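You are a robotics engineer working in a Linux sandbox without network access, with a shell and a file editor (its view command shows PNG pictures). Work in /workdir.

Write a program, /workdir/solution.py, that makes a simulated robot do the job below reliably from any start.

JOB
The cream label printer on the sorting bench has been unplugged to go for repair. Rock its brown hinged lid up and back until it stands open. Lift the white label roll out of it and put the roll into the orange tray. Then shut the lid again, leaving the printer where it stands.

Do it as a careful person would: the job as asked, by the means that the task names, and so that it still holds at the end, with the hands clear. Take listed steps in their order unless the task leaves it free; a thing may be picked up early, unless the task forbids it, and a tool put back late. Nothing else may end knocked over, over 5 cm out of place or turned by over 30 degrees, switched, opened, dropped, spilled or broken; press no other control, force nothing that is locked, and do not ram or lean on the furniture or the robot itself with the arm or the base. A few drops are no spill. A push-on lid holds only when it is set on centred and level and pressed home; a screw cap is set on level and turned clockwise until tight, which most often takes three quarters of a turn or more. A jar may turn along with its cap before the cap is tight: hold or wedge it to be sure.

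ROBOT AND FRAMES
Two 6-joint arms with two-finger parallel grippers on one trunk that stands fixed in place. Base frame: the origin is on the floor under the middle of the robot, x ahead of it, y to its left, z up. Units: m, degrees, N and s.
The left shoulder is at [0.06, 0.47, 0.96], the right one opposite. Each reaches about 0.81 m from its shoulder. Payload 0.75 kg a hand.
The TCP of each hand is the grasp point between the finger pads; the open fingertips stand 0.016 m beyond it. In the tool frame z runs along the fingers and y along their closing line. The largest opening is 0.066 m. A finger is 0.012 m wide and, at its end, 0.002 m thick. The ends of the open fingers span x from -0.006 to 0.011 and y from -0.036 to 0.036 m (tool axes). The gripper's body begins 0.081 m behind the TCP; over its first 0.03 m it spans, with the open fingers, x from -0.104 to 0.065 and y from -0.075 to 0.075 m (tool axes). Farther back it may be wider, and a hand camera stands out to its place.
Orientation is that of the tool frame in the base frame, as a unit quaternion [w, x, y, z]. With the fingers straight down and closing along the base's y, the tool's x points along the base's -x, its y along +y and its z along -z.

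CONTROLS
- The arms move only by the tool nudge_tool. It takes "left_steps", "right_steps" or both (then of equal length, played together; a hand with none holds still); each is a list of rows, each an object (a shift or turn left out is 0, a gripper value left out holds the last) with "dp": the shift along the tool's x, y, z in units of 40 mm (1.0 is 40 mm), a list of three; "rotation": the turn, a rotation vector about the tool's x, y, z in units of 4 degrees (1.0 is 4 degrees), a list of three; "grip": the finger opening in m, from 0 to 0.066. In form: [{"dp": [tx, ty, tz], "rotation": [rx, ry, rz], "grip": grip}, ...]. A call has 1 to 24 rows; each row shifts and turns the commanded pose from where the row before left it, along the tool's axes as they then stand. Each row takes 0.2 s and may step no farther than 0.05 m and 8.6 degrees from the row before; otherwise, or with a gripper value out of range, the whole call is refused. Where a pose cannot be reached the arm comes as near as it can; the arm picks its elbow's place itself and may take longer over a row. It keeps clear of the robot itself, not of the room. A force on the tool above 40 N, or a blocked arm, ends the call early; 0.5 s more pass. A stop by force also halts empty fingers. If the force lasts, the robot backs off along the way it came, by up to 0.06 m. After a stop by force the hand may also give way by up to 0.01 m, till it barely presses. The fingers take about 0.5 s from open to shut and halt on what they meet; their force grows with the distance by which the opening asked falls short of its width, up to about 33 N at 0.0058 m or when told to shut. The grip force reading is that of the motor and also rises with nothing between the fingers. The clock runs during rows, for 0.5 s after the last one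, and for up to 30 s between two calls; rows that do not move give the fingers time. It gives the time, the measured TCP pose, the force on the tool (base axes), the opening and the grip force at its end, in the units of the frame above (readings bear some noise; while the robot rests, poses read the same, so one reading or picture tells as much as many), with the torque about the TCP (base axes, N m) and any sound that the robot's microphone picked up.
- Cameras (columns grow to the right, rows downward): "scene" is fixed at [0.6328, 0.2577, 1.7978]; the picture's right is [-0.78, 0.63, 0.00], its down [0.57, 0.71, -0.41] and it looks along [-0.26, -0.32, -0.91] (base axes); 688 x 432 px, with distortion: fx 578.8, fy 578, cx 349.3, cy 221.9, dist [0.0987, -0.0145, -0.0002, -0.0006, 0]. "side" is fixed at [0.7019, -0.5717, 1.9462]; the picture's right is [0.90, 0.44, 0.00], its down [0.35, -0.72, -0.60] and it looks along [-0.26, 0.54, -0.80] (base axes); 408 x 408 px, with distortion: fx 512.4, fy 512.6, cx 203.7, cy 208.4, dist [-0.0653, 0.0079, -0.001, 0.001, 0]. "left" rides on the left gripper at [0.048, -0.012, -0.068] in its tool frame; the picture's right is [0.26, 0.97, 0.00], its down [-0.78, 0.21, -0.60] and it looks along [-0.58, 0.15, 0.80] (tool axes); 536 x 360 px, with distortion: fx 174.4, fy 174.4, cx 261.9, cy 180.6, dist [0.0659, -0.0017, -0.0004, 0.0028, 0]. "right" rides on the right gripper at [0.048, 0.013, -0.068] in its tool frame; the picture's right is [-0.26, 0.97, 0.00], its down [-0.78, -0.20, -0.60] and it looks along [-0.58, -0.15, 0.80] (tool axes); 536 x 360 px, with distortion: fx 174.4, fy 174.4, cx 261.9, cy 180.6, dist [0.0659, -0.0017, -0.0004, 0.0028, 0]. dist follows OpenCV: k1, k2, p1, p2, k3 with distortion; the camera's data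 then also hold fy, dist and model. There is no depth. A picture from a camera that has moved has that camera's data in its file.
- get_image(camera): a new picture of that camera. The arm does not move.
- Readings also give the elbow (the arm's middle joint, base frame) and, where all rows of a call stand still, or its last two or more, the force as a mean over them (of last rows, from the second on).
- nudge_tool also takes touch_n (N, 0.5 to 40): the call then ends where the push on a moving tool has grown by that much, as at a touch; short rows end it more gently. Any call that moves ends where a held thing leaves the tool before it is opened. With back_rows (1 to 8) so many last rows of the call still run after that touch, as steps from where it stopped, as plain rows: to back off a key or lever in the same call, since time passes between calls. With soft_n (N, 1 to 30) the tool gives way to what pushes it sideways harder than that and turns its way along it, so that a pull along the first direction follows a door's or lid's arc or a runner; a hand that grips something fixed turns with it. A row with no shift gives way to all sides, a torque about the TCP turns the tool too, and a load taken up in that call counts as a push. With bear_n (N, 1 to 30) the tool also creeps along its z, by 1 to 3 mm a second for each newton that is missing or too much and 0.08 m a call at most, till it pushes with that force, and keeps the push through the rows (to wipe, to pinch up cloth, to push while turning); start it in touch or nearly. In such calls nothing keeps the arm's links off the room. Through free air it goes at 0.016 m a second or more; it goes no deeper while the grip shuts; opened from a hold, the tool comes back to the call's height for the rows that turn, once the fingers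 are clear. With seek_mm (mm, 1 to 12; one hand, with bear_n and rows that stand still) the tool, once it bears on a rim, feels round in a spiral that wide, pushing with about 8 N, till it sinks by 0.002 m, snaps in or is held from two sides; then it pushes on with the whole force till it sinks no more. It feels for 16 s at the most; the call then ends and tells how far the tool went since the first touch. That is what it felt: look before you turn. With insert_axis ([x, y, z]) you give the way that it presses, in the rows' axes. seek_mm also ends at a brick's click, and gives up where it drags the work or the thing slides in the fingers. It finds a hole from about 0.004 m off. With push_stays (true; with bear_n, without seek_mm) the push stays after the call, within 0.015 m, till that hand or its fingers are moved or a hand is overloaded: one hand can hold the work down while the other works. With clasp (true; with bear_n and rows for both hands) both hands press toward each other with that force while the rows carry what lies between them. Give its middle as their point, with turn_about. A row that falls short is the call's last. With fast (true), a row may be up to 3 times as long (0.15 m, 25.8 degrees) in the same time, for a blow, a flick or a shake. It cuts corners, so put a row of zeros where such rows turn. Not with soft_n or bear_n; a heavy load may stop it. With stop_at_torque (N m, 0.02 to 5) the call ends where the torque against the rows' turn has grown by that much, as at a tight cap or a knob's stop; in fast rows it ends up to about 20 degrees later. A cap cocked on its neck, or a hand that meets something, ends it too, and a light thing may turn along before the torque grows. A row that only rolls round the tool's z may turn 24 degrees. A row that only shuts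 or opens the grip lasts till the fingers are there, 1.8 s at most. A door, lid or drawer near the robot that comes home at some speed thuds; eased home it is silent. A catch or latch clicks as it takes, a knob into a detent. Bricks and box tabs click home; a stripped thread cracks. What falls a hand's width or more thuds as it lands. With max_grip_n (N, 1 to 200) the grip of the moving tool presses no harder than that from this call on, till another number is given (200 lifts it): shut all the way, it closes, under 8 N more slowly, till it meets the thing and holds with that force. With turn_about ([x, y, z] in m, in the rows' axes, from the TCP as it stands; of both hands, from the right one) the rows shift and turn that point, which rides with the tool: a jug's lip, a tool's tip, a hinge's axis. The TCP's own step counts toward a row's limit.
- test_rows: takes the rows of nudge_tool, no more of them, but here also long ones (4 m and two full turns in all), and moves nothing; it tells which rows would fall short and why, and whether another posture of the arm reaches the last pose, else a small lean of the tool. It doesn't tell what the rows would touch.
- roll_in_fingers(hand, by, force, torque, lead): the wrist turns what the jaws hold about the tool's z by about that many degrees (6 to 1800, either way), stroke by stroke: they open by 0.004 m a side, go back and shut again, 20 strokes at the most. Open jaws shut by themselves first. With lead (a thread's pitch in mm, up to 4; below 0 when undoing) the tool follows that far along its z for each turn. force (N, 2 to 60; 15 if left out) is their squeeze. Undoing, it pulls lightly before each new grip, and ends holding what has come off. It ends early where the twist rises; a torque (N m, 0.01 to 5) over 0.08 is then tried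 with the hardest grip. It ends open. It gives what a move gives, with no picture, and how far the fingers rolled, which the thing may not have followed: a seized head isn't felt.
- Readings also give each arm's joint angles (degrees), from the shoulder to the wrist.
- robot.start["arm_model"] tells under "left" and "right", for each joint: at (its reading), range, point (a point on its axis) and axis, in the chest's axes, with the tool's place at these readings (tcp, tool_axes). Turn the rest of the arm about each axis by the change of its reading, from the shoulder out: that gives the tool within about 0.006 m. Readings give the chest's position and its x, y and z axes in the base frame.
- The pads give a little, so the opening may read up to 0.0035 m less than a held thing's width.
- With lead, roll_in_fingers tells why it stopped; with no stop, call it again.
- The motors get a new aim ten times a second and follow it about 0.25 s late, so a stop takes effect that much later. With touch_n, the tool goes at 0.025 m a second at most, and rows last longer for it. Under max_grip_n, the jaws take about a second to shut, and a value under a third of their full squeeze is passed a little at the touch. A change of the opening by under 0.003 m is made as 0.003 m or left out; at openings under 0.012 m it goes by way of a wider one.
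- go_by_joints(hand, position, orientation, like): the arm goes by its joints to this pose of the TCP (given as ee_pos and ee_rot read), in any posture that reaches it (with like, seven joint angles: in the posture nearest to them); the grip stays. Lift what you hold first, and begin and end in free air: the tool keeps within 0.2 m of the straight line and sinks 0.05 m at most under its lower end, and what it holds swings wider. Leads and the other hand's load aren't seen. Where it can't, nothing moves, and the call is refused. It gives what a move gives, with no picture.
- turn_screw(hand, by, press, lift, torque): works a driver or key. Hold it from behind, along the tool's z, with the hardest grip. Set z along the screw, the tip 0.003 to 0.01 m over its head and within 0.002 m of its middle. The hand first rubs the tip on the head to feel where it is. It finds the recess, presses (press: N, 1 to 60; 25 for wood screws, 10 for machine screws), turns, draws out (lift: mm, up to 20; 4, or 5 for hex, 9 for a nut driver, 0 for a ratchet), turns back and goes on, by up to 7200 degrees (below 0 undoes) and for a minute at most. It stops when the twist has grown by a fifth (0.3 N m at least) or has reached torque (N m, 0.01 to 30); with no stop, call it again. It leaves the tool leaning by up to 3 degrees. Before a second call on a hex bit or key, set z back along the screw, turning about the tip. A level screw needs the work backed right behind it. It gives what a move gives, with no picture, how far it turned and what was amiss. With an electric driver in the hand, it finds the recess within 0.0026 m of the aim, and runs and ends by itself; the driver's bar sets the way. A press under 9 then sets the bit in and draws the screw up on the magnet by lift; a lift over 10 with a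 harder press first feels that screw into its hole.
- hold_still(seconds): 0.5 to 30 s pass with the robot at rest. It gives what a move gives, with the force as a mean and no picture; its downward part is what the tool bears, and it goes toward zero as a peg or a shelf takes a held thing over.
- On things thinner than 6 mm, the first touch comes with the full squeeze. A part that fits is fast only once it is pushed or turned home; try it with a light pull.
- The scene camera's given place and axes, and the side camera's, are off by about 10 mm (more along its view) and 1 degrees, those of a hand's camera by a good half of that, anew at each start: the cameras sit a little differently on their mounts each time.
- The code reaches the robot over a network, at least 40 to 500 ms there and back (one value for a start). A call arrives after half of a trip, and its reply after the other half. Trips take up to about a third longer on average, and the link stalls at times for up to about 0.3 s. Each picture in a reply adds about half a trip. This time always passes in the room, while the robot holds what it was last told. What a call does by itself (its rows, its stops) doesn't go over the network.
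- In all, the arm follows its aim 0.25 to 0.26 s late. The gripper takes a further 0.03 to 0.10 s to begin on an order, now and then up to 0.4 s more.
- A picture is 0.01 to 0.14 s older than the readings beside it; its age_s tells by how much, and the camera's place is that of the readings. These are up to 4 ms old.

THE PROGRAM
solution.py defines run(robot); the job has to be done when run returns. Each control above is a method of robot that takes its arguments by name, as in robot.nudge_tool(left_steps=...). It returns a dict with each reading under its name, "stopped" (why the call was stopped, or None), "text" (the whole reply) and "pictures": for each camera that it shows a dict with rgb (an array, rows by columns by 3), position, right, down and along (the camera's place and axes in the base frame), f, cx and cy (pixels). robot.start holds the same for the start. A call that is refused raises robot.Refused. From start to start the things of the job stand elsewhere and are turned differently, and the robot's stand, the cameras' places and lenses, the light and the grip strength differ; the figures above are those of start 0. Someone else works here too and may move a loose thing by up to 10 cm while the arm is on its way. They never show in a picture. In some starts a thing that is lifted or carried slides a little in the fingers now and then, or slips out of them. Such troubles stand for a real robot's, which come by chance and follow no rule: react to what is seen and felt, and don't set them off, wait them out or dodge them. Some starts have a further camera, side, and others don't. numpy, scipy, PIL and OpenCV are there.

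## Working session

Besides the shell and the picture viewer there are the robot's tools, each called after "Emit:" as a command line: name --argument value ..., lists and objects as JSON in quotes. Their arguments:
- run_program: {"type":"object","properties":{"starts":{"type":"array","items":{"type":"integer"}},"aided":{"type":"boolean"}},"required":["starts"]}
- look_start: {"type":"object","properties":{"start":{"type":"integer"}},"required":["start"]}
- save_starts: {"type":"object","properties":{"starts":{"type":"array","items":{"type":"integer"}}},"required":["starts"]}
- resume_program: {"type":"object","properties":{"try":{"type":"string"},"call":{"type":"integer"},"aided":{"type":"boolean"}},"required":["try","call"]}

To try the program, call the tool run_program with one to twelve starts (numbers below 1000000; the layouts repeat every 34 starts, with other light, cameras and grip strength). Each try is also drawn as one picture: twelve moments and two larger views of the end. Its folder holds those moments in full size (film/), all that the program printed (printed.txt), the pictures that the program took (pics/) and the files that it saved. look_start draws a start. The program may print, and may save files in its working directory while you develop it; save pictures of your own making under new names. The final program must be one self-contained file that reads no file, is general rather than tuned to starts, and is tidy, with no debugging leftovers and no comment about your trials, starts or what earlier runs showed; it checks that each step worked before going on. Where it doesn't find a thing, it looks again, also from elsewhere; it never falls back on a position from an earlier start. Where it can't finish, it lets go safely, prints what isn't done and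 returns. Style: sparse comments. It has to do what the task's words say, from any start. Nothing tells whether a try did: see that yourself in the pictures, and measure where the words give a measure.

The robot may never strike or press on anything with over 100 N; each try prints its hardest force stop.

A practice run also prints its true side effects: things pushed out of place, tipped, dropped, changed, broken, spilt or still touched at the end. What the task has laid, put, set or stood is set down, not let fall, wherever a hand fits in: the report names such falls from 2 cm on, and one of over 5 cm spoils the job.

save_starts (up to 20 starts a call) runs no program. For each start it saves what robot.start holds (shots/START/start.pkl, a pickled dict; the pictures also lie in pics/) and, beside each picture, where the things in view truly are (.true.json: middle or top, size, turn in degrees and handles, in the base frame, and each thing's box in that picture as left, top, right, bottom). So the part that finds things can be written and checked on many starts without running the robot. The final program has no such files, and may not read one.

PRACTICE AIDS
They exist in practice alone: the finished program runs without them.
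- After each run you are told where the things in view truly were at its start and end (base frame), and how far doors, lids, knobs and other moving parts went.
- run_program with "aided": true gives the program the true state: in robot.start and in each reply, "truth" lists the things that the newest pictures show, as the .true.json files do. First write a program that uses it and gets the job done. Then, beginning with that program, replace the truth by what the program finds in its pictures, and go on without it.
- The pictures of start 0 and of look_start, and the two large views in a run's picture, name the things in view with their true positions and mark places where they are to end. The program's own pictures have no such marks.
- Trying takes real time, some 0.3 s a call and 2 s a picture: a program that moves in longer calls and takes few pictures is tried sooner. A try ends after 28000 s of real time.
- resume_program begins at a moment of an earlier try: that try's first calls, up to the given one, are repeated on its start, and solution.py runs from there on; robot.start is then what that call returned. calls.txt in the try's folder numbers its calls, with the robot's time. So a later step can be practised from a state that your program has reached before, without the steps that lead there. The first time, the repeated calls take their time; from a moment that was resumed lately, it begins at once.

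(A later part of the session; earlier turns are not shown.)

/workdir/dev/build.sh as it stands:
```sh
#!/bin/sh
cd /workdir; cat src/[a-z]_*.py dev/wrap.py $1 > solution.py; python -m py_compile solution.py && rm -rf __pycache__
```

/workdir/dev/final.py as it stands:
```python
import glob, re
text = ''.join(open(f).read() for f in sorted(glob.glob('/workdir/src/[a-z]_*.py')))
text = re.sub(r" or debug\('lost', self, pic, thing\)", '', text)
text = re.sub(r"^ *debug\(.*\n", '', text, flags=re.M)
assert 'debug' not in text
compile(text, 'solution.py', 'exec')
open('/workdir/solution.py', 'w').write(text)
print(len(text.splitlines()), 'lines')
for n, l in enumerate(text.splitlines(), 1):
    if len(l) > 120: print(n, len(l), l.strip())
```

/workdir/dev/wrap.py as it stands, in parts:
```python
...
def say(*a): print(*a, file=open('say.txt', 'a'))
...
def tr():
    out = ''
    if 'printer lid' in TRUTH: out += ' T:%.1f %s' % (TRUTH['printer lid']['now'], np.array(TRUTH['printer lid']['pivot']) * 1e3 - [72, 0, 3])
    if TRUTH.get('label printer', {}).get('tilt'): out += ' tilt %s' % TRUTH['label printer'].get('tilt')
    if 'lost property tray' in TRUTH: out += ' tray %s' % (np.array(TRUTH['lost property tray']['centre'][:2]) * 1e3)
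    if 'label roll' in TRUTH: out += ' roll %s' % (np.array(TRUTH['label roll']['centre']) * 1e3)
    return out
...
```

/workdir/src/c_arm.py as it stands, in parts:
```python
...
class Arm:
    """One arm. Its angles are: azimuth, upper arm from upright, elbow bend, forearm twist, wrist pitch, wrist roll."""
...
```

Emit:
run_program --starts '[2000,2001,2002,2003,2004,2005,2006,2007,2008,2009,2010,2011]'

```text
start 2000: the program ran to its end; ended at 144 s after 76 calls; force stops 0; side effects: none; picture: runs/025_start2000/film.png
truly, at the start (base frame, m): printer lid middle [0.562, -0.08, 0.981], turned to -0.0 degrees (shut 0.0, open 95.0); lost property tray middle [0.471, 0.152, 0.875], turned 137.0 degrees; print button middle [0.484, -0.125, 0.954], slid to -0.0 (shut 0.0, open 0.004); printer switch middle [0.483, -0.035, 0.954], turned to -0.0 degrees (shut 0.0, open 18.0); label dial middle [0.462, -0.047, 0.901], turned to 0.0 degrees (shut 0.0, open 180.0); label printer middle [0.508, -0.08, 0.905], turned -90.0 degrees
truly, at the end (base frame, m): printer lid middle [0.562, -0.08, 0.981], turned to -0.0 degrees (shut 0.0, open 95.0); label roll middle [0.462, 0.141, 0.894], turned -49.0 degrees; lost property tray middle [0.471, 0.152, 0.875], turned 137.0 degrees
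truly, parts that move: printer lid turns from 0 (shut) to 95 (open) degrees: -0 at the start, -0 to 95 on the way, -0 at the end; print button slides from 0 (shut) to 4 (open) mm: -0 at the start, -0 to -0 on the way, -0 at the end; printer switch turns from 0 (shut) to 18 (open) degrees: -0 at the start, -0 to -0 on the way, -0 at the end; label dial turns from 0 (shut) to 180 (open) degrees: 0 at the start, 0 to 0 on the way, 0 at the end; peg jaw turns from 0 (shut) to 14 (open) degrees: -0 at the start, -0 to -0 on the way, -0 at the end; peg jaw turns from 0 (shut) to 14 (open) degrees: -0 at the start, -0 to -0 on the way, -0 at the end; peg jaw turns from 0 (shut) to 14 (open) degrees: -0 at the start, -0 to -0 on the way, -0 at the end; peg jaw turns from 0 (shut) to 14 (open) degrees: -0 at the start, -0 to -0 on the way, -0 at the end

start 2001: the program ran to its end; ended at 130 s after 79 calls; force stops 0; side effects: none; picture: runs/025_start2001/film.png
truly, at the start (base frame, m): printer lid middle [0.562, 0.02, 0.981], turned to -0.0 degrees (shut 0.0, open 95.0); lost property tray middle [0.549, 0.233, 0.875], turned 65.0 degrees; print button middle [0.484, -0.025, 0.954], slid to -0.0 (shut 0.0, open 0.004); printer switch middle [0.483, 0.065, 0.954], turned to -0.0 degrees (shut 0.0, open 18.0); label dial middle [0.462, 0.053, 0.901], turned to 0.0 degrees (shut 0.0, open 180.0); label printer middle [0.508, 0.02, 0.905], turned -90.0 degrees
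truly, at the end (base frame, m): printer lid middle [0.562, 0.021, 0.981], turned to -0.0 degrees (shut 0.0, open 95.0); label roll middle [0.543, 0.215, 0.894], turned -115.0 degrees; lost property tray middle [0.549, 0.233, 0.875], turned 65.0 degrees
truly, parts that move: printer lid turns from 0 (shut) to 95 (open) degrees: -0 at the start, -0 to 95 on the way, -0 at the end; print button slides from 0 (shut) to 4 (open) mm: -0 at the start, -0 to -0 on the way, -0 at the end; printer switch turns from 0 (shut) to 18 (open) degrees: -0 at the start, -0 to -0 on the way, -0 at the end; label dial turns from 0 (shut) to 180 (open) degrees: 0 at the start, 0 to 0 on the way, 0 at the end; peg jaw turns from 0 (shut) to 14 (open) degrees: -0 at the start, -0 to -0 on the way, -0 at the end; tester button slides from 0 (shut) to 4 (open) mm: -0 at the start, -0 to -0 on the way, -0 at the end; peg jaw turns from 0 (shut) to 14 (open) degrees: -0 at the start, -0 to -0 on the way, -0 at the end; peg jaw turns from 0 (shut) to 14 (open) degrees: -0 at the start, -0 to -0 on the way, -0 at the end

start 2002: the program ran to its end; ended at 136 s after 77 calls; force stops 0; side effects: none; picture: runs/025_start2002/film.png
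truly, at the start (base frame, m): printer lid middle [0.562, 0.02, 0.981], turned to -0.0 degrees (shut 0.0, open 95.0); lost property tray middle [0.469, 0.315, 0.875], turned -82.0 degrees; printer switch middle [0.483, 0.065, 0.954], turned to -0.0 degrees (shut 0.0, open 18.0); label dial middle [0.462, 0.053, 0.901], turned to 0.0 degrees (shut 0.0, open 180.0); print button middle [0.484, -0.025, 0.954], slid to -0.0 (shut 0.0, open 0.004); label printer middle [0.508, 0.02, 0.905], turned -90.0 degrees
truly, at the end (base frame, m): printer lid middle [0.563, 0.021, 0.981], turned to -0.0 degrees (shut 0.0, open 95.0); label roll middle [0.481, 0.317, 0.894], turned -81.0 degrees; lost property tray middle [0.469, 0.315, 0.875], turned -82.0 degrees
truly, parts that move: printer lid turns from 0 (shut) to 95 (open) degrees: -0 at the start, -0 to 95 on the way, -0 at the end; printer switch turns from 0 (shut) to 18 (open) degrees: -0 at the start, -0 to -0 on the way, -0 at the end; label dial turns from 0 (shut) to 180 (open) degrees: 0 at the start, 0 to 0 on the way, 0 at the end; print button slides from 0 (shut) to 4 (open) mm: -0 at the start, -0 to -0 on the way, -0 at the end; tester button slides from 0 (shut) to 4 (open) mm: -0 at the start, -0 to -0 on the way, -0 at the end; peg jaw turns from 0 (shut) to 14 (open) degrees: -0 at the start, -0 to -0 on the way, -0 at the end; peg jaw turns from 0 (shut) to 14 (open) degrees: -0 at the start, -0 to -0 on the way, -0 at the end; peg jaw turns from 0 (shut) to 14 (open) degrees: -0 at the start, -0 to -0 on the way, -0 at the end

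start 2003: the program ran to its end; ended at 137 s after 91 calls; force stops 0; side effects: none; picture: runs/025_start2003/film.png
truly, at the start (base frame, m): printer lid middle [0.562, -0.18, 0.981], turned to -0.0 degrees (shut 0.0, open 95.0); lost property tray middle [0.435, 0.109, 0.875], turned 136.0 degrees; print button middle [0.484, -0.225, 0.954], slid to -0.0 (shut 0.0, open 0.004); printer switch middle [0.483, -0.135, 0.954], turned to -0.0 degrees (shut 0.0, open 18.0); label dial middle [0.462, -0.147, 0.901], turned to 0.0 degrees (shut 0.0, open 180.0); label printer middle [0.508, -0.18, 0.905], turned -90.0 degrees
truly, at the end (base frame, m): printer lid middle [0.562, -0.18, 0.981], turned to -0.0 degrees (shut 0.0, open 95.0); label roll middle [0.436, 0.11, 0.894], turned -48.0 degrees; lost property tray middle [0.435, 0.109, 0.875], turned 136.0 degrees; print button middle [0.484, -0.225, 0.954], slid to -0.0 (shut 0.0, open 0.004)
truly, parts that move: printer lid turns from 0 (shut) to 95 (open) degrees: -0 at the start, -0 to 95 on the way, -0 at the end; print button slides from 0 (shut) to 4 (open) mm: -0 at the start, -0 to -0 on the way, -0 at the end; printer switch turns from 0 (shut) to 18 (open) degrees: -0 at the start, -0 to -0 on the way, -0 at the end; label dial turns from 0 (shut) to 180 (open) degrees: 0 at the start, 0 to 0 on the way, 0 at the end; peg jaw turns from 0 (shut) to 14 (open) degrees: -0 at the start, -0 to -0 on the way, -0 at the end; peg jaw turns from 0 (shut) to 14 (open) degrees: -0 at the start, -0 to -0 on the way, -0 at the end; peg jaw turns from 0 (shut) to 14 (open) degrees: -0 at the start, -0 to -0 on the way, -0 at the end; peg jaw turns from 0 (shut) to 14 (open) degrees: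 -0 at the start, -0 to -0 on the way, -0 at the end

start 2004: the program ran to its end; ended at 122 s after 75 calls; force stops 0; side effects: none; picture: runs/025_start2004/film.png
truly, at the start (base frame, m): printer lid middle [0.562, -0.03, 0.981], turned to -0.0 degrees (shut 0.0, open 95.0); lost property tray middle [0.463, 0.176, 0.875], turned 23.0 degrees; printer switch middle [0.483, 0.015, 0.954], turned to -0.0 degrees (shut 0.0, open 18.0); label dial middle [0.462, 0.003, 0.901], turned to 0.0 degrees (shut 0.0, open 180.0); print button middle [0.484, -0.075, 0.954], slid to -0.0 (shut 0.0, open 0.004); label printer middle [0.508, -0.03, 0.905], turned -90.0 degrees
truly, at the end (base frame, m): printer lid middle [0.562, -0.03, 0.981], turned to -0.0 degrees (shut 0.0, open 95.0); label roll middle [0.439, 0.164, 0.894], turned -47.0 degrees; lost property tray middle [0.463, 0.176, 0.875], turned 23.0 degrees
truly, parts that move: printer lid turns from 0 (shut) to 95 (open) degrees: -0 at the start, -0 to 95 on the way, -0 at the end; printer switch turns from 0 (shut) to 18 (open) degrees: -0 at the start, -0 to -0 on the way, -0 at the end; label dial turns from 0 (shut) to 180 (open) degrees: 0 at the start, 0 to 0 on the way, 0 at the end; print button slides from 0 (shut) to 4 (open) mm: -0 at the start, -0 to -0 on the way, -0 at the end; peg jaw turns from 0 (shut) to 14 (open) degrees: -0 at the start, -0 to -0 on the way, -0 at the end; peg jaw turns from 0 (shut) to 14 (open) degrees: -0 at the start, -0 to -0 on the way, -0 at the end; peg jaw turns from 0 (shut) to 14 (open) degrees: -0 at the start, -0 to -0 on the way, -0 at the end; peg jaw turns from 0 (shut) to 14 (open) degrees: -0 at the start, -0 to -0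 on the way, -0 at the end

start 2005: the program ran to its end; ended at 145 s after 98 calls; force stops 0; side effects: none; picture: runs/025_start2005/film.png
truly, at the start (base frame, m): printer lid middle [0.562, 0.02, 0.981], turned to -0.0 degrees (shut 0.0, open 95.0); lost property tray middle [0.438, 0.24, 0.875], turned -143.0 degrees; printer switch middle [0.483, 0.065, 0.954], turned to -0.0 degrees (shut 0.0, open 18.0); label dial middle [0.462, 0.053, 0.901], turned to 0.0 degrees (shut 0.0, open 180.0); print button middle [0.484, -0.025, 0.954], slid to -0.0 (shut 0.0, open 0.004); label printer middle [0.508, 0.02, 0.905], turned -90.0 degrees
truly, at the end (base frame, m): printer lid middle [0.562, 0.02, 0.981], turned to -0.0 degrees (shut 0.0, open 95.0); label roll middle [0.423, 0.226, 0.894], turned -61.0 degrees; lost property tray middle [0.438, 0.24, 0.875], turned -143.0 degrees
truly, parts that move: printer lid turns from 0 (shut) to 95 (open) degrees: -0 at the start, -0 to 95 on the way, -0 at the end; printer switch turns from 0 (shut) to 18 (open) degrees: -0 at the start, -0 to -0 on the way, -0 at the end; label dial turns from 0 (shut) to 180 (open) degrees: 0 at the start, 0 to 0 on the way, 0 at the end; print button slides from 0 (shut) to 4 (open) mm: -0 at the start, -0 to -0 on the way, -0 at the end; peg jaw turns from 0 (shut) to 14 (open) degrees: -0 at the start, -0 to -0 on the way, -0 at the end; peg jaw turns from 0 (shut) to 14 (open) degrees: -0 at the start, -0 to -0 on the way, -0 at the end; tester button slides from 0 (shut) to 4 (open) mm: -0 at the start, -0 to -0 on the way, -0 at the end; peg jaw turns from 0 (shut) to 14 (open) degrees: -0 at the start, -0 to -0 on the way, -0 at the end

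start 2006: the program ran to its end; ended at 136 s after 84 calls; force stops 0; side effects: none; picture: runs/025_start2006/film.png
truly, at the start (base frame, m): printer lid middle [0.562, -0.08, 0.981], turned to -0.0 degrees (shut 0.0, open 95.0); lost property tray middle [0.529, 0.181, 0.875], turned 169.0 degrees; printer switch middle [0.483, -0.035, 0.954], turned to -0.0 degrees (shut 0.0, open 18.0); label dial middle [0.462, -0.047, 0.901], turned to 0.0 degrees (shut 0.0, open 180.0); print button middle [0.484, -0.125, 0.954], slid to -0.0 (shut 0.0, open 0.004); label printer middle [0.508, -0.08, 0.905], turned -90.0 degrees
truly, at the end (base frame, m): printer lid middle [0.562, -0.08, 0.981], turned to -0.0 degrees (shut 0.0, open 95.0); label roll middle [0.509, 0.191, 0.894], turned -36.0 degrees; lost property tray middle [0.529, 0.181, 0.875], turned 169.0 degrees
truly, parts that move: printer lid turns from 0 (shut) to 95 (open) degrees: -0 at the start, -0 to 95 on the way, -0 at the end; printer switch turns from 0 (shut) to 18 (open) degrees: -0 at the start, -0 to -0 on the way, -0 at the end; label dial turns from 0 (shut) to 180 (open) degrees: 0 at the start, 0 to 0 on the way, 0 at the end; print button slides from 0 (shut) to 4 (open) mm: -0 at the start, -0 to -0 on the way, -0 at the end; peg jaw turns from 0 (shut) to 14 (open) degrees: -0 at the start, -0 to -0 on the way, -0 at the end; peg jaw turns from 0 (shut) to 14 (open) degrees: -0 at the start, -0 to -0 on the way, -0 at the end; peg jaw turns from 0 (shut) to 14 (open) degrees: -0 at the start, -0 to -0 on the way, -0 at the end; peg jaw turns from 0 (shut) to 14 (open) degrees: -0 at the start, -0 to -0 on the way, -0 at the end

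start 2007: the program ran to its end; ended at 123 s after 78 calls; force stops 0; side effects: none; picture: runs/025_start2007/film.png
truly, at the start (base frame, m): printer lid middle [0.562, -0.08, 0.981], turned to -0.0 degrees (shut 0.0, open 95.0); lost property tray middle [0.477, 0.14, 0.875], turned 131.0 degrees; print button middle [0.484, -0.125, 0.954], slid to -0.0 (shut 0.0, open 0.004); printer switch middle [0.483, -0.035, 0.954], turned to -0.0 degrees (shut 0.0, open 18.0); label dial middle [0.462, -0.047, 0.901], turned to 0.0 degrees (shut 0.0, open 180.0); label printer middle [0.508, -0.08, 0.905], turned -90.0 degrees
truly, at the end (base frame, m): printer lid middle [0.562, -0.08, 0.981], turned to -0.0 degrees (shut 0.0, open 95.0); label roll middle [0.472, 0.133, 0.893], turned -49.0 degrees; lost property tray middle [0.477, 0.14, 0.875], turned 131.0 degrees
truly, parts that move: printer lid turns from 0 (shut) to 95 (open) degrees: -0 at the start, -0 to 95 on the way, -0 at the end; print button slides from 0 (shut) to 4 (open) mm: -0 at the start, -0 to -0 on the way, -0 at the end; printer switch turns from 0 (shut) to 18 (open) degrees: -0 at the start, -0 to -0 on the way, -0 at the end; label dial turns from 0 (shut) to 180 (open) degrees: 0 at the start, 0 to 0 on the way, 0 at the end; peg jaw turns from 0 (shut) to 14 (open) degrees: -0 at the start, -0 to -0 on the way, -0 at the end; peg jaw turns from 0 (shut) to 14 (open) degrees: -0 at the start, -0 to -0 on the way, -0 at the end; peg jaw turns from 0 (shut) to 14 (open) degrees: -0 at the start, -0 to -0 on the way, -0 at the end; peg jaw turns from 0 (shut) to 14 (open) degrees: -0 at the start, -0 to -0 on the way, -0 at the end

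start 2008: the program ran to its end; ended at 163 s after 102 calls; force stops 0; side effects: none; picture: runs/025_start2008/film.png
truly, at the start (base frame, m): printer lid middle [0.612, -0.03, 0.981], turned to -0.0 degrees (shut 0.0, open 95.0); lost property tray middle [0.58, 0.155, 0.875], turned -93.0 degrees; print button middle [0.534, -0.075, 0.954], slid to -0.0 (shut 0.0, open 0.004); printer switch middle [0.533, 0.015, 0.954], turned to -0.0 degrees (shut 0.0, open 18.0); label dial middle [0.512, 0.003, 0.901], turned to 0.0 degrees (shut 0.0, open 180.0); label printer middle [0.558, -0.03, 0.905], turned -90.0 degrees
truly, at the end (base frame, m): printer lid middle [0.612, -0.03, 0.981], turned to -0.0 degrees (shut 0.0, open 95.0); label roll middle [0.581, 0.15, 0.894], turned 90.0 degrees; lost property tray middle [0.58, 0.155, 0.875], turned -93.0 degrees
truly, parts that move: printer lid turns from 0 (shut) to 95 (open) degrees: -0 at the start, -0 to 95 on the way, -0 at the end; print button slides from 0 (shut) to 4 (open) mm: -0 at the start, -0 to -0 on the way, -0 at the end; printer switch turns from 0 (shut) to 18 (open) degrees: -0 at the start, -0 to -0 on the way, -0 at the end; label dial turns from 0 (shut) to 180 (open) degrees: 0 at the start, 0 to 0 on the way, 0 at the end; peg jaw turns from 0 (shut) to 14 (open) degrees: -0 at the start, -0 to -0 on the way, -0 at the end; peg jaw turns from 0 (shut) to 14 (open) degrees: -0 at the start, -0 to -0 on the way, -0 at the end; peg jaw turns from 0 (shut) to 14 (open) degrees: -0 at the start, -0 to -0 on the way, -0 at the end; peg jaw turns from 0 (shut) to 14 (open) degrees: -0 at the start, -0 to -0 on the way, -0 at the end

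start 2009: the program ran to its end; ended at 125 s after 77 calls; force stops 0; side effects: none; picture: runs/025_start2009/film.png
truly, at the start (base frame, m): printer lid middle [0.562, -0.08, 0.981], turned to -0.0 degrees (shut 0.0, open 95.0); lost property tray middle [0.51, 0.137, 0.875], turned 170.0 degrees; print button middle [0.484, -0.125, 0.954], slid to -0.0 (shut 0.0, open 0.004); printer switch middle [0.483, -0.035, 0.954], turned to -0.0 degrees (shut 0.0, open 18.0); label dial middle [0.462, -0.047, 0.901], turned to 0.0 degrees (shut 0.0, open 180.0); label printer middle [0.508, -0.08, 0.905], turned -90.0 degrees
truly, at the end (base frame, m): printer lid middle [0.562, -0.08, 0.981], turned to -0.0 degrees (shut 0.0, open 95.0); label roll middle [0.496, 0.146, 0.894], turned -52.0 degrees; lost property tray middle [0.51, 0.137, 0.875], turned 170.0 degrees
truly, parts that move: printer lid turns from 0 (shut) to 95 (open) degrees: -0 at the start, -0 to 94.8 on the way, -0 at the end; print button slides from 0 (shut) to 4 (open) mm: -0 at the start, -0 to -0 on the way, -0 at the end; printer switch turns from 0 (shut) to 18 (open) degrees: -0 at the start, -0 to -0 on the way, -0 at the end; label dial turns from 0 (shut) to 180 (open) degrees: 0 at the start, 0 to 0 on the way, 0 at the end; peg jaw turns from 0 (shut) to 14 (open) degrees: -0 at the start, -0 to -0 on the way, -0 at the end; peg jaw turns from 0 (shut) to 14 (open) degrees: -0 at the start, -0 to -0 on the way, -0 at the end; peg jaw turns from 0 (shut) to 14 (open) degrees: -0 at the start, -0 to -0 on the way, -0 at the end; peg jaw turns from 0 (shut) to 14 (open) degrees: -0 at the start, -0 to -0 on the way, -0 at the end

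start 2010: the program ran to its end; ended at 135 s after 76 calls; force stops 0; side effects: none; picture: runs/025_start2010/film.png
truly, at the start (base frame, m): printer lid middle [0.562, -0.08, 0.981], turned to -0.0 degrees (shut 0.0, open 95.0); lost property tray middle [0.397, 0.153, 0.875], turned -159.0 degrees; print button middle [0.484, -0.125, 0.954], slid to -0.0 (shut 0.0, open 0.004); printer switch middle [0.483, -0.035, 0.954], turned to -0.0 degrees (shut 0.0, open 18.0); label dial middle [0.462, -0.047, 0.901], turned to 0.0 degrees (shut 0.0, open 180.0); label printer middle [0.508, -0.08, 0.905], turned -90.0 degrees
truly, at the end (base frame, m): printer lid middle [0.562, -0.08, 0.981], turned to -0.0 degrees (shut 0.0, open 95.0); label roll middle [0.385, 0.151, 0.893], turned -43.0 degrees; lost property tray middle [0.397, 0.153, 0.875], turned -159.0 degrees
truly, parts that move: printer lid turns from 0 (shut) to 95 (open) degrees: -0 at the start, -0 to 94.3 on the way, -0 at the end; print button slides from 0 (shut) to 4 (open) mm: -0 at the start, -0 to -0 on the way, -0 at the end; printer switch turns from 0 (shut) to 18 (open) degrees: -0 at the start, -0 to -0 on the way, -0 at the end; label dial turns from 0 (shut) to 180 (open) degrees: 0 at the start, 0 to 0 on the way, 0 at the end; peg jaw turns from 0 (shut) to 14 (open) degrees: -0 at the start, -0 to -0 on the way, -0 at the end; peg jaw turns from 0 (shut) to 14 (open) degrees: -0 at the start, -0 to -0 on the way, -0 at the end; peg jaw turns from 0 (shut) to 14 (open) degrees: -0 at the start, -0 to -0 on the way, -0 at the end; peg jaw turns from 0 (shut) to 14 (open) degrees: -0 at the start, -0 to -0 on the way, -0 at the end

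start 2011: the program ran to its end; ended at 137 s after 80 calls; force stops 0; side effects: none; picture: runs/025_start2011/film.png
truly, at the start (base frame, m): printer lid middle [0.562, 0.02, 0.981], turned to -0.0 degrees (shut 0.0, open 95.0); lost property tray middle [0.458, 0.31, 0.875], turned 35.0 degrees; printer switch middle [0.483, 0.065, 0.954], turned to -0.0 degrees (shut 0.0, open 18.0); label dial middle [0.462, 0.053, 0.901], turned to 0.0 degrees (shut 0.0, open 180.0); print button middle [0.484, -0.025, 0.954], slid to -0.0 (shut 0.0, open 0.004); label printer middle [0.508, 0.02, 0.905], turned -90.0 degrees
truly, at the end (base frame, m): printer lid middle [0.563, 0.021, 0.981], turned to -0.0 degrees (shut 0.0, open 95.0); label roll middle [0.445, 0.294, 0.893], turned -68.0 degrees; lost property tray middle [0.458, 0.31, 0.875], turned 35.0 degrees
truly, parts that move: printer lid turns from 0 (shut) to 95 (open) degrees: -0 at the start, -0 to 95 on the way, -0 at the end; printer switch turns from 0 (shut) to 18 (open) degrees: -0 at the start, -0 to -0 on the way, -0 at the end; label dial turns from 0 (shut) to 180 (open) degrees: 0 at the start, 0 to 0 on the way, 0 at the end; print button slides from 0 (shut) to 4 (open) mm: -0 at the start, -0 to -0 on the way, -0 at the end; peg jaw turns from 0 (shut) to 14 (open) degrees: -0 at the start, -0 to -0 on the way, -0 at the end; tester button slides from 0 (shut) to 4 (open) mm: -0 at the start, -0 to -0 on the way, -0 at the end; peg jaw turns from 0 (shut) to 14 (open) degrees: -0 at the start, -0 to -0 on the way, -0 at the end; peg jaw turns from 0 (shut) to 14 (open) degrees: -0 at the start, -0 to -0 on the way, -0 at the end
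```

```bash
cd /workdir && cp solution.py solution_r025.txt && ls runs/025_start2003 && head -3 runs/025_start2003/calls.txt | cut -c1-250; cat runs/025_*/printed.txt; for s in 2003 2005 2006; do echo == $s; grep -v get_image runs/025_start$s/calls.txt | cut -c1-110 | sed -n 16,42p; done
```

```text
calls.txt
film
film.png
pics
printed.txt
solution.py
1 7.7 s go_by_joints
2 7.8 s get_image
3 9.9 s nudge_tool
== 2003
29 47.8 s nudge_tool
31 49.5 s nudge_tool
33 52.1 s nudge_tool
35 54.3 s nudge_tool
38 58.4 s nudge_tool
39 59.3 s nudge_tool
40 61.3 s nudge_tool
41 62.7 s go_by_joints
44 67.2 s nudge_tool
46 69.0 s nudge_tool
48 70.8 s nudge_tool
50 73.3 s nudge_tool
52 75.5 s nudge_tool
55 78.4 s nudge_tool
56 83.8 s nudge_tool
57 85.8 s nudge_tool
59 88.2 s nudge_tool
60 89.6 s nudge_tool
61 90.4 s nudge_tool
62 92.2 s nudge_tool
63 94.7 s nudge_tool
64 95.7 s go_by_joints
67 98.0 s go_by_joints
69 100.6 s nudge_tool
70 103.6 s go_by_joints
71 104.8 s go_by_joints
73 106.8 s nudge_tool
== 2005
29 47.6 s nudge_tool
31 49.4 s nudge_tool
33 52.0 s nudge_tool
35 54.1 s nudge_tool
38 59.1 s nudge_tool
39 60.1 s nudge_tool
40 62.0 s nudge_tool
41 63.6 s nudge_tool
42 65.0 s go_by_joints
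45 69.6 s nudge_tool
47 71.4 s nudge_tool
49 73.3 s nudge_tool
51 75.9 s nudge_tool
53 78.1 s nudge_tool
56 82.9 s nudge_tool
57 83.9 s nudge_tool
58 84.7 s nudge_tool
59 90.1 s nudge_tool
60 91.1 s nudge_tool
62 92.3 s nudge_tool
64 94.7 s nudge_tool
65 96.3 s nudge_tool
66 97.1 s nudge_tool
67 98.5 s nudge_tool
68 100.9 s nudge_tool
69 101.9 s go_by_joints
72 104.0 s go_by_joints
== 2006
28 50.3 s nudge_tool
30 52.4 s nudge_tool
32 54.2 s nudge_tool
34 56.7 s nudge_tool
36 59.1 s nudge_tool
39 61.4 s nudge_tool
40 62.4 s nudge_tool
41 67.8 s nudge_tool
42 69.8 s nudge_tool
44 72.3 s nudge_tool
45 73.9 s nudge_tool
46 75.9 s nudge_tool
47 78.3 s nudge_tool
48 79.1 s nudge_tool
49 81.3 s nudge_tool
50 83.9 s nudge_tool
51 85.3 s go_by_joints
54 88.4 s go_by_joints
56 90.8 s nudge_tool
57 93.9 s go_by_joints
58 95.1 s go_by_joints
60 97.2 s nudge_tool
62 99.2 s nudge_tool
64 103.5 s nudge_tool
66 107.7 s nudge_tool
68 111.8 s nudge_tool
70 115.7 s nudge_tool
```

View /workdir/runs/025_start2005/film.png

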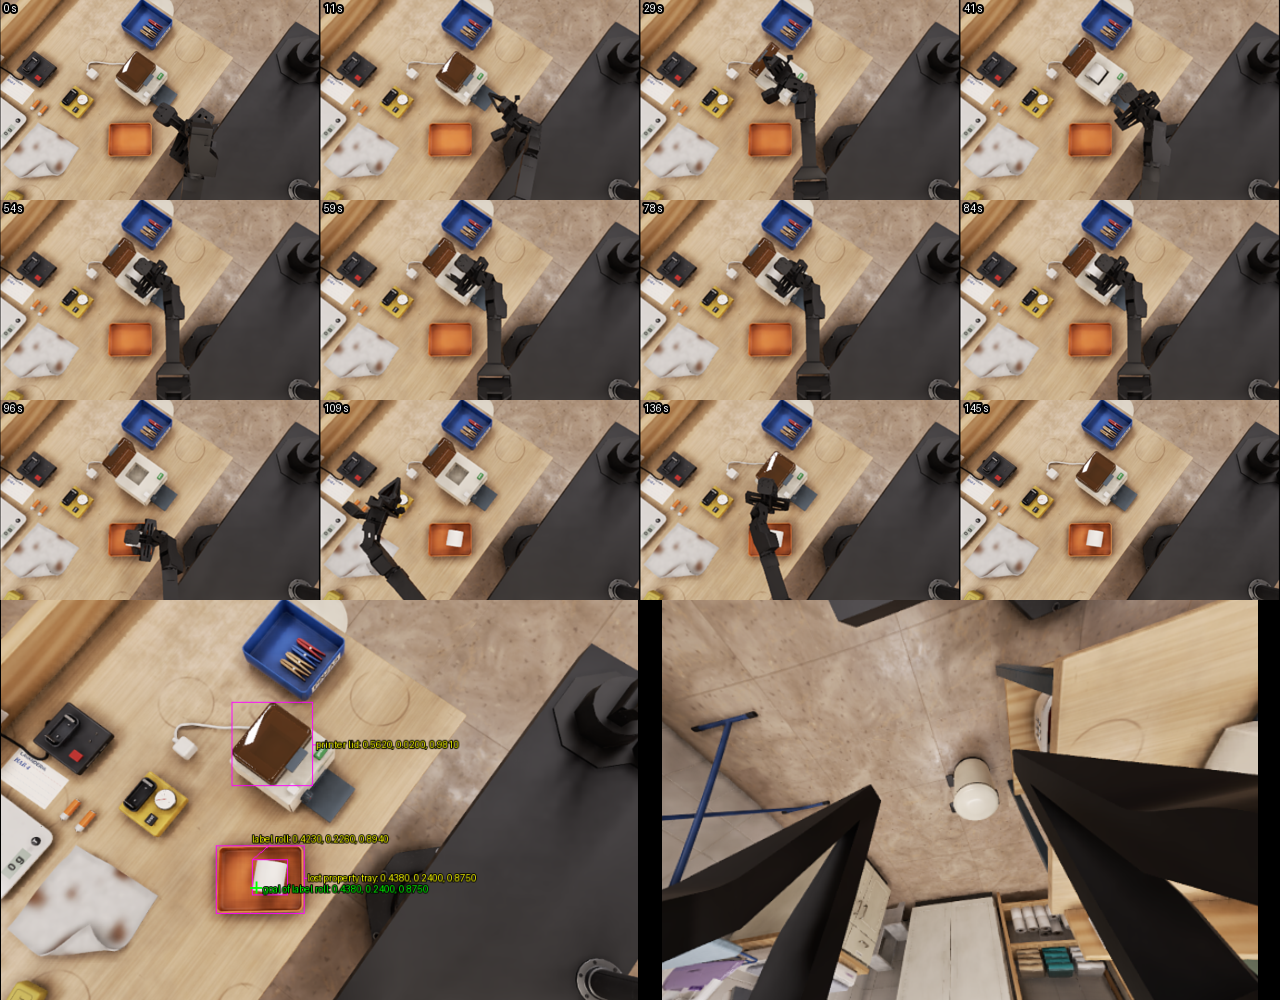

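```bash
cd /workdir && cat > /tmp/inj.py <<'EOF'

_check = Arm.check_load
def check_load(self):
    if self.load is not None and (self.reply['stopped'] or self.width < 0.05):
        say('# REPLY', self.reply['text'][:420].replace('\n', ' | '), self.reply[self.hand + '_wrist_force'], tr())
    return _check(self)
Arm.check_load = check_load
EOF
sh dev/build.sh /tmp/inj.py
```

```text
(no output)
```

Emit:
run_program --starts '[2003,2005]' --aided true

```text
start 2003: the program ran to its end; ended at 141 s after 94 calls; force stops 0; side effects: none; picture: runs/026_start2003/film.png
truly, at the start (base frame, m): printer lid middle [0.562, -0.18, 0.981], turned to -0.0 degrees (shut 0.0, open 95.0); lost property tray middle [0.435, 0.109, 0.875], turned 136.0 degrees; print button middle [0.484, -0.225, 0.954], slid to -0.0 (shut 0.0, open 0.004); printer switch middle [0.483, -0.135, 0.954], turned to -0.0 degrees (shut 0.0, open 18.0); label dial middle [0.462, -0.147, 0.901], turned to 0.0 degrees (shut 0.0, open 180.0); label printer middle [0.508, -0.18, 0.905], turned -90.0 degrees
truly, at the end (base frame, m): printer lid middle [0.562, -0.18, 0.981], turned to -0.0 degrees (shut 0.0, open 95.0); label roll middle [0.44, 0.114, 0.894], turned -47.0 degrees; lost property tray middle [0.436, 0.11, 0.875], turned 136.0 degrees; print button middle [0.484, -0.225, 0.954], slid to -0.0 (shut 0.0, open 0.004)
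truly, parts that move: printer lid turns from 0 (shut) to 95 (open) degrees: -0 at the start, -0 to 95 on the way, -0 at the end; print button slides from 0 (shut) to 4 (open) mm: -0 at the start, -0 to -0 on the way, -0 at the end; printer switch turns from 0 (shut) to 18 (open) degrees: -0 at the start, -0 to -0 on the way, -0 at the end; label dial turns from 0 (shut) to 180 (open) degrees: 0 at the start, 0 to 0 on the way, 0 at the end; peg jaw turns from 0 (shut) to 14 (open) degrees: -0 at the start, -0 to -0 on the way, -0 at the end; peg jaw turns from 0 (shut) to 14 (open) degrees: -0 at the start, -0 to -0 on the way, -0 at the end; peg jaw turns from 0 (shut) to 14 (open) degrees: -0 at the start, -0 to -0 on the way, -0 at the end; peg jaw turns from 0 (shut) to 14 (open) degrees: -0 at the start, -0 to -0 on the way, -0 at the end

start 2005: the program ran to its end; ended at 146 s after 97 calls; force stops 0; side effects: none; picture: runs/026_start2005/film.png
truly, at the start (base frame, m): printer lid middle [0.562, 0.02, 0.981], turned to -0.0 degrees (shut 0.0, open 95.0); lost property tray middle [0.438, 0.24, 0.875], turned -143.0 degrees; printer switch middle [0.483, 0.065, 0.954], turned to -0.0 degrees (shut 0.0, open 18.0); label dial middle [0.462, 0.053, 0.901], turned to 0.0 degrees (shut 0.0, open 180.0); print button middle [0.484, -0.025, 0.954], slid to -0.0 (shut 0.0, open 0.004); label printer middle [0.508, 0.02, 0.905], turned -90.0 degrees
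truly, at the end (base frame, m): printer lid middle [0.562, 0.02, 0.981], turned to -0.0 degrees (shut 0.0, open 95.0); label roll middle [0.425, 0.229, 0.894], turned -61.0 degrees; lost property tray middle [0.438, 0.24, 0.875], turned -143.0 degrees
truly, parts that move: printer lid turns from 0 (shut) to 95 (open) degrees: -0 at the start, -0 to 95 on the way, -0 at the end; printer switch turns from 0 (shut) to 18 (open) degrees: -0 at the start, -0 to -0 on the way, -0 at the end; label dial turns from 0 (shut) to 180 (open) degrees: 0 at the start, 0 to 0 on the way, 0 at the end; print button slides from 0 (shut) to 4 (open) mm: -0 at the start, -0 to -0 on the way, -0 at the end; peg jaw turns from 0 (shut) to 14 (open) degrees: -0 at the start, -0 to -0 on the way, -0 at the end; peg jaw turns from 0 (shut) to 14 (open) degrees: -0 at the start, -0 to -0 on the way, -0 at the end; tester button slides from 0 (shut) to 4 (open) mm: -0 at the start, -0 to -0 on the way, -0 at the end; peg jaw turns from 0 (shut) to 14 (open) degrees: -0 at the start, -0 to -0 on the way, -0 at the end
```

```bash
cd /workdir && for d in runs/026*; do echo == $d; grep -B7 -A7 -m1 "REPLY" $d/say.txt | cut -c1-520; done; python dev/final.py; cmp solution.py solution_r025.txt
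```

```text
== runs/026_start2003
35 nudge r 3 t52.9 [ 561.6 -183.3  974.8] F [-12.4  -9.2   2.1] w59.3 g34  
  loca 20 scene tray  [435.6 111.5 859.8 -44. ]   t93/99 s0   T:95.0 [ 545. -180.  951.] tray [435. 109.] roll [ 570. -180.  950.]
  loca 21 side tray  [435.7 111.5 859.8 -44. ]   t69/69 s0   T:95.0 [ 545. -180.  951.] tray [435. 109.] roll [ 570. -180.  950.]
# tray [435.7 111.5 893.8] [42.1  0.  40. ]
# carry [102.9 102.9 102.9 102.9 102.9 103.4  99.2  75.4  51.4  43.8  43.8  43.8  43.8  43.8  43.8  43.8] 29.121109785486414 2.3240916806503633 0.05517448941921255
38 nudge r 6 t56.0 [ 562.6 -183.6 1016.4] F [ 1.1 -1.3 -9.2] w60.0 g0  
39 nudge r 24 t57.1 [ 560.7 -180.3 1018.2] F [3.7 3.5 1.5] w0.0 g24 stopped in row 1 (right hand): the held thing left the tool; the commanded pose is now the measured one right joints allow a turn about the tool's z of: [100.0, -240.0]|stopped in row 1 (right hand): the held thing left the tool; the commanded pose is now the measured one
# REPLY clock: 57.1 | left_ee_pos: [0.3002, 0.47, 1.1711] | left_ee_rot: [-0.004, 0.001, 1.0, 0.001] | left_wrist_force: [-0.8, 0.1, 0.0] | left_torque: [-0.04, 0.03, -0.04] | left_grip_width: 0.066 | left_grasp_force: 0.0 | left_joint angles: [0.0, -18.4, 0.0, 87.4, -0.1, 111.5, -0.1] | left_elbow: [0.0219, 0.47, 1.263] | right_ee_pos: [0.5607, -0.1803, 1.0182] | right_ee_rot: [0.445, -0.023, 0.895, -0.018] | right_wrist_force: [3.7, 3.5, 1.5] | r [3.7, 3.5, 1.5]  T:95.0 [ 545. -180.  951.] tray [435. 109.] roll [
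# setback Setback('the roll is not in the fingers')
40 nudge r 7 t59.1 [ 506.1 -180.4 1091.2] F [13.  12.   1.2] w0.0 g24  
41 nudge r 3 t61.5 [ 506.3 -180.8 1091.6] F [-1.6 -3.3 -1.5] w65.8 g0  
42 go_by r 0 t62.8 [ 395.3 -222.6 1082.3] F [10.6  9.8  3.3] w65.8 g0  
  loca 22 right printer  [ 546.2 -177.1  948.9    0.4] lid 94.9 [19.6 -1.2 -1.8  0.4] b61/118 l69/70 t22/23 r25/26 s1 [-144.6  -38.6  119. ]  T:95.0 [ 545. -180.  951.] tray [435. 109.] roll [ 560. -183.  949.]
45 nudge r 14 t67.0 [ 486.  -183.8 1020.1] F [ -9.7 -12.9  -3. ] w65.8 g0  
  loca 24 right printer  [ 546.2 -177.1  949.     0.3] lid 94.9 [18.6 -2.1 -1.9  0.6] b134/156 l78/82 t14/17 r47/57 s1 [-51.3  -0.9  57.8]  T:95.0 [ 545. -180.  951.] tray [435. 109.] roll [ 560. -183.  949.]
== runs/026_start2005
  loca 20 scene tray  [438.4 243.3 859.9  37.5]   t105/105 s0   T:93.8 [545.  20. 951.] tray [438. 240.] roll [569.  19. 950.]
  loca 21 side tray  [438.5 243.4 859.9  37.5]   t96/101 s0   T:93.8 [545.  20. 951.] tray [438. 240.] roll [569.  19. 950.]
# tray [424.3 232.4 893.9] [29.1  0.  50. ]
# carry [106.1 106.3 106.2 106.  108.3 115.6 114.6 100.   76.   52.   43.9  43.9  43.9] 23.563442031410887 3.8814501623175683 0.02167262118333002
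38 nudge l 7 t57.0 [ 558.4   21.8 1004.9] F [ 2.8 -0.6 -8.7] w59.4 g34  
39 nudge l 2 t58.0 [ 558.2   21.8 1008.4] F [ 20.7 -28.4   1.2] w59.4 g33  
40 nudge l 1 t59.2 [ 557.8   21.7 1017.3] F [-12.   16.7  -5.4] w0.0 g23 stopped in row 1 (left hand): the held thing left the tool; the commanded pose is now the measured one left joints allow a turn about the tool's z of: [240.0, -110.0]|stopped in row 1 (left hand): the held thing left the tool; the commanded pose is now the measured one
# REPLY clock: 59.2 | left_ee_pos: [0.5578, 0.0217, 1.0173] | left_ee_rot: [0.451, -0.005, 0.892, -0.019] | left_wrist_force: [-12.0, 16.7, -5.4] | left_torque: [-0.29, -0.02, -0.2] | left_grip_width: 0.0 | left_grasp_force: 23.0 | left_joint angles: [52.7, 45.7, 0.0, 42.7, -45.7, 60.4, 65.3] | left_elbow: [0.215, 0.266, 1.1269] | right_ee_pos: [0.3006, -0.4699, 1.1581] | right_ee_rot: [-0.003, 0.0, 1.0, -0.002] | right_wrist_force: [0.1, -0.6, - [-12.0, 16.7, -5.4]  T:93.9 [545.  20. 951.] tray [438. 240.] roll [5
# setback Setback('the roll is not in the fingers')
41 nudge l 8 t61.4 [ 500.7   23.8 1092.7] F [ 15.9 -24.    4.6] w0.0 g23  
42 nudge l 3 t63.0 [ 499.6   23.9 1090.8] F [ 16.7 -25.5   5.7] w65.5 g0  
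43 go_by l 0 t64.3 [ 390.5   63.6 1083.2] F [ 10. -18.   5.] w65.5 g0  
  loca 22 left printer  [546.3  24.5 951.3   0.1] lid 93.6 [23.  -1.1 -0.6  0.1] b94/120 l54/58 t17/23 r23/26 s1 [-145.6   40.1  117.9]  T:93.9 [545.  20. 951.] tray [438. 240.] roll [569.  17. 950.]
46 nudge l 15 t68.8 [ 486.8   22.4 1026.4] F [-11.4  20.2  -4.4] w65.5 g0  
  loca 24 left printer  [546.2  24.5 951.3   0.1] lid 93.6 [25.  -2.3 -0.9  0.2] b163/172 l82/82 t19/19 r59/59 s1 [-47.1  -1.6  66.1]  T:93.9 [545.  20. 951.] tray [438. 240.] roll [569.  17. 950.]
1603 lines
```

```bash
cd /workdir && ls && cmp solution.py solution_r025.txt && wc -l solution.py && grep -n "debug\|open(\|pickle\|truth" solution.py | head
```

```text
all.py
dev
pics
runs
shots
solution.py
solution_r025.txt
src
src_v1
src_v2
src_v3
src_v4
start0
tab.py
1603 solution.py
```

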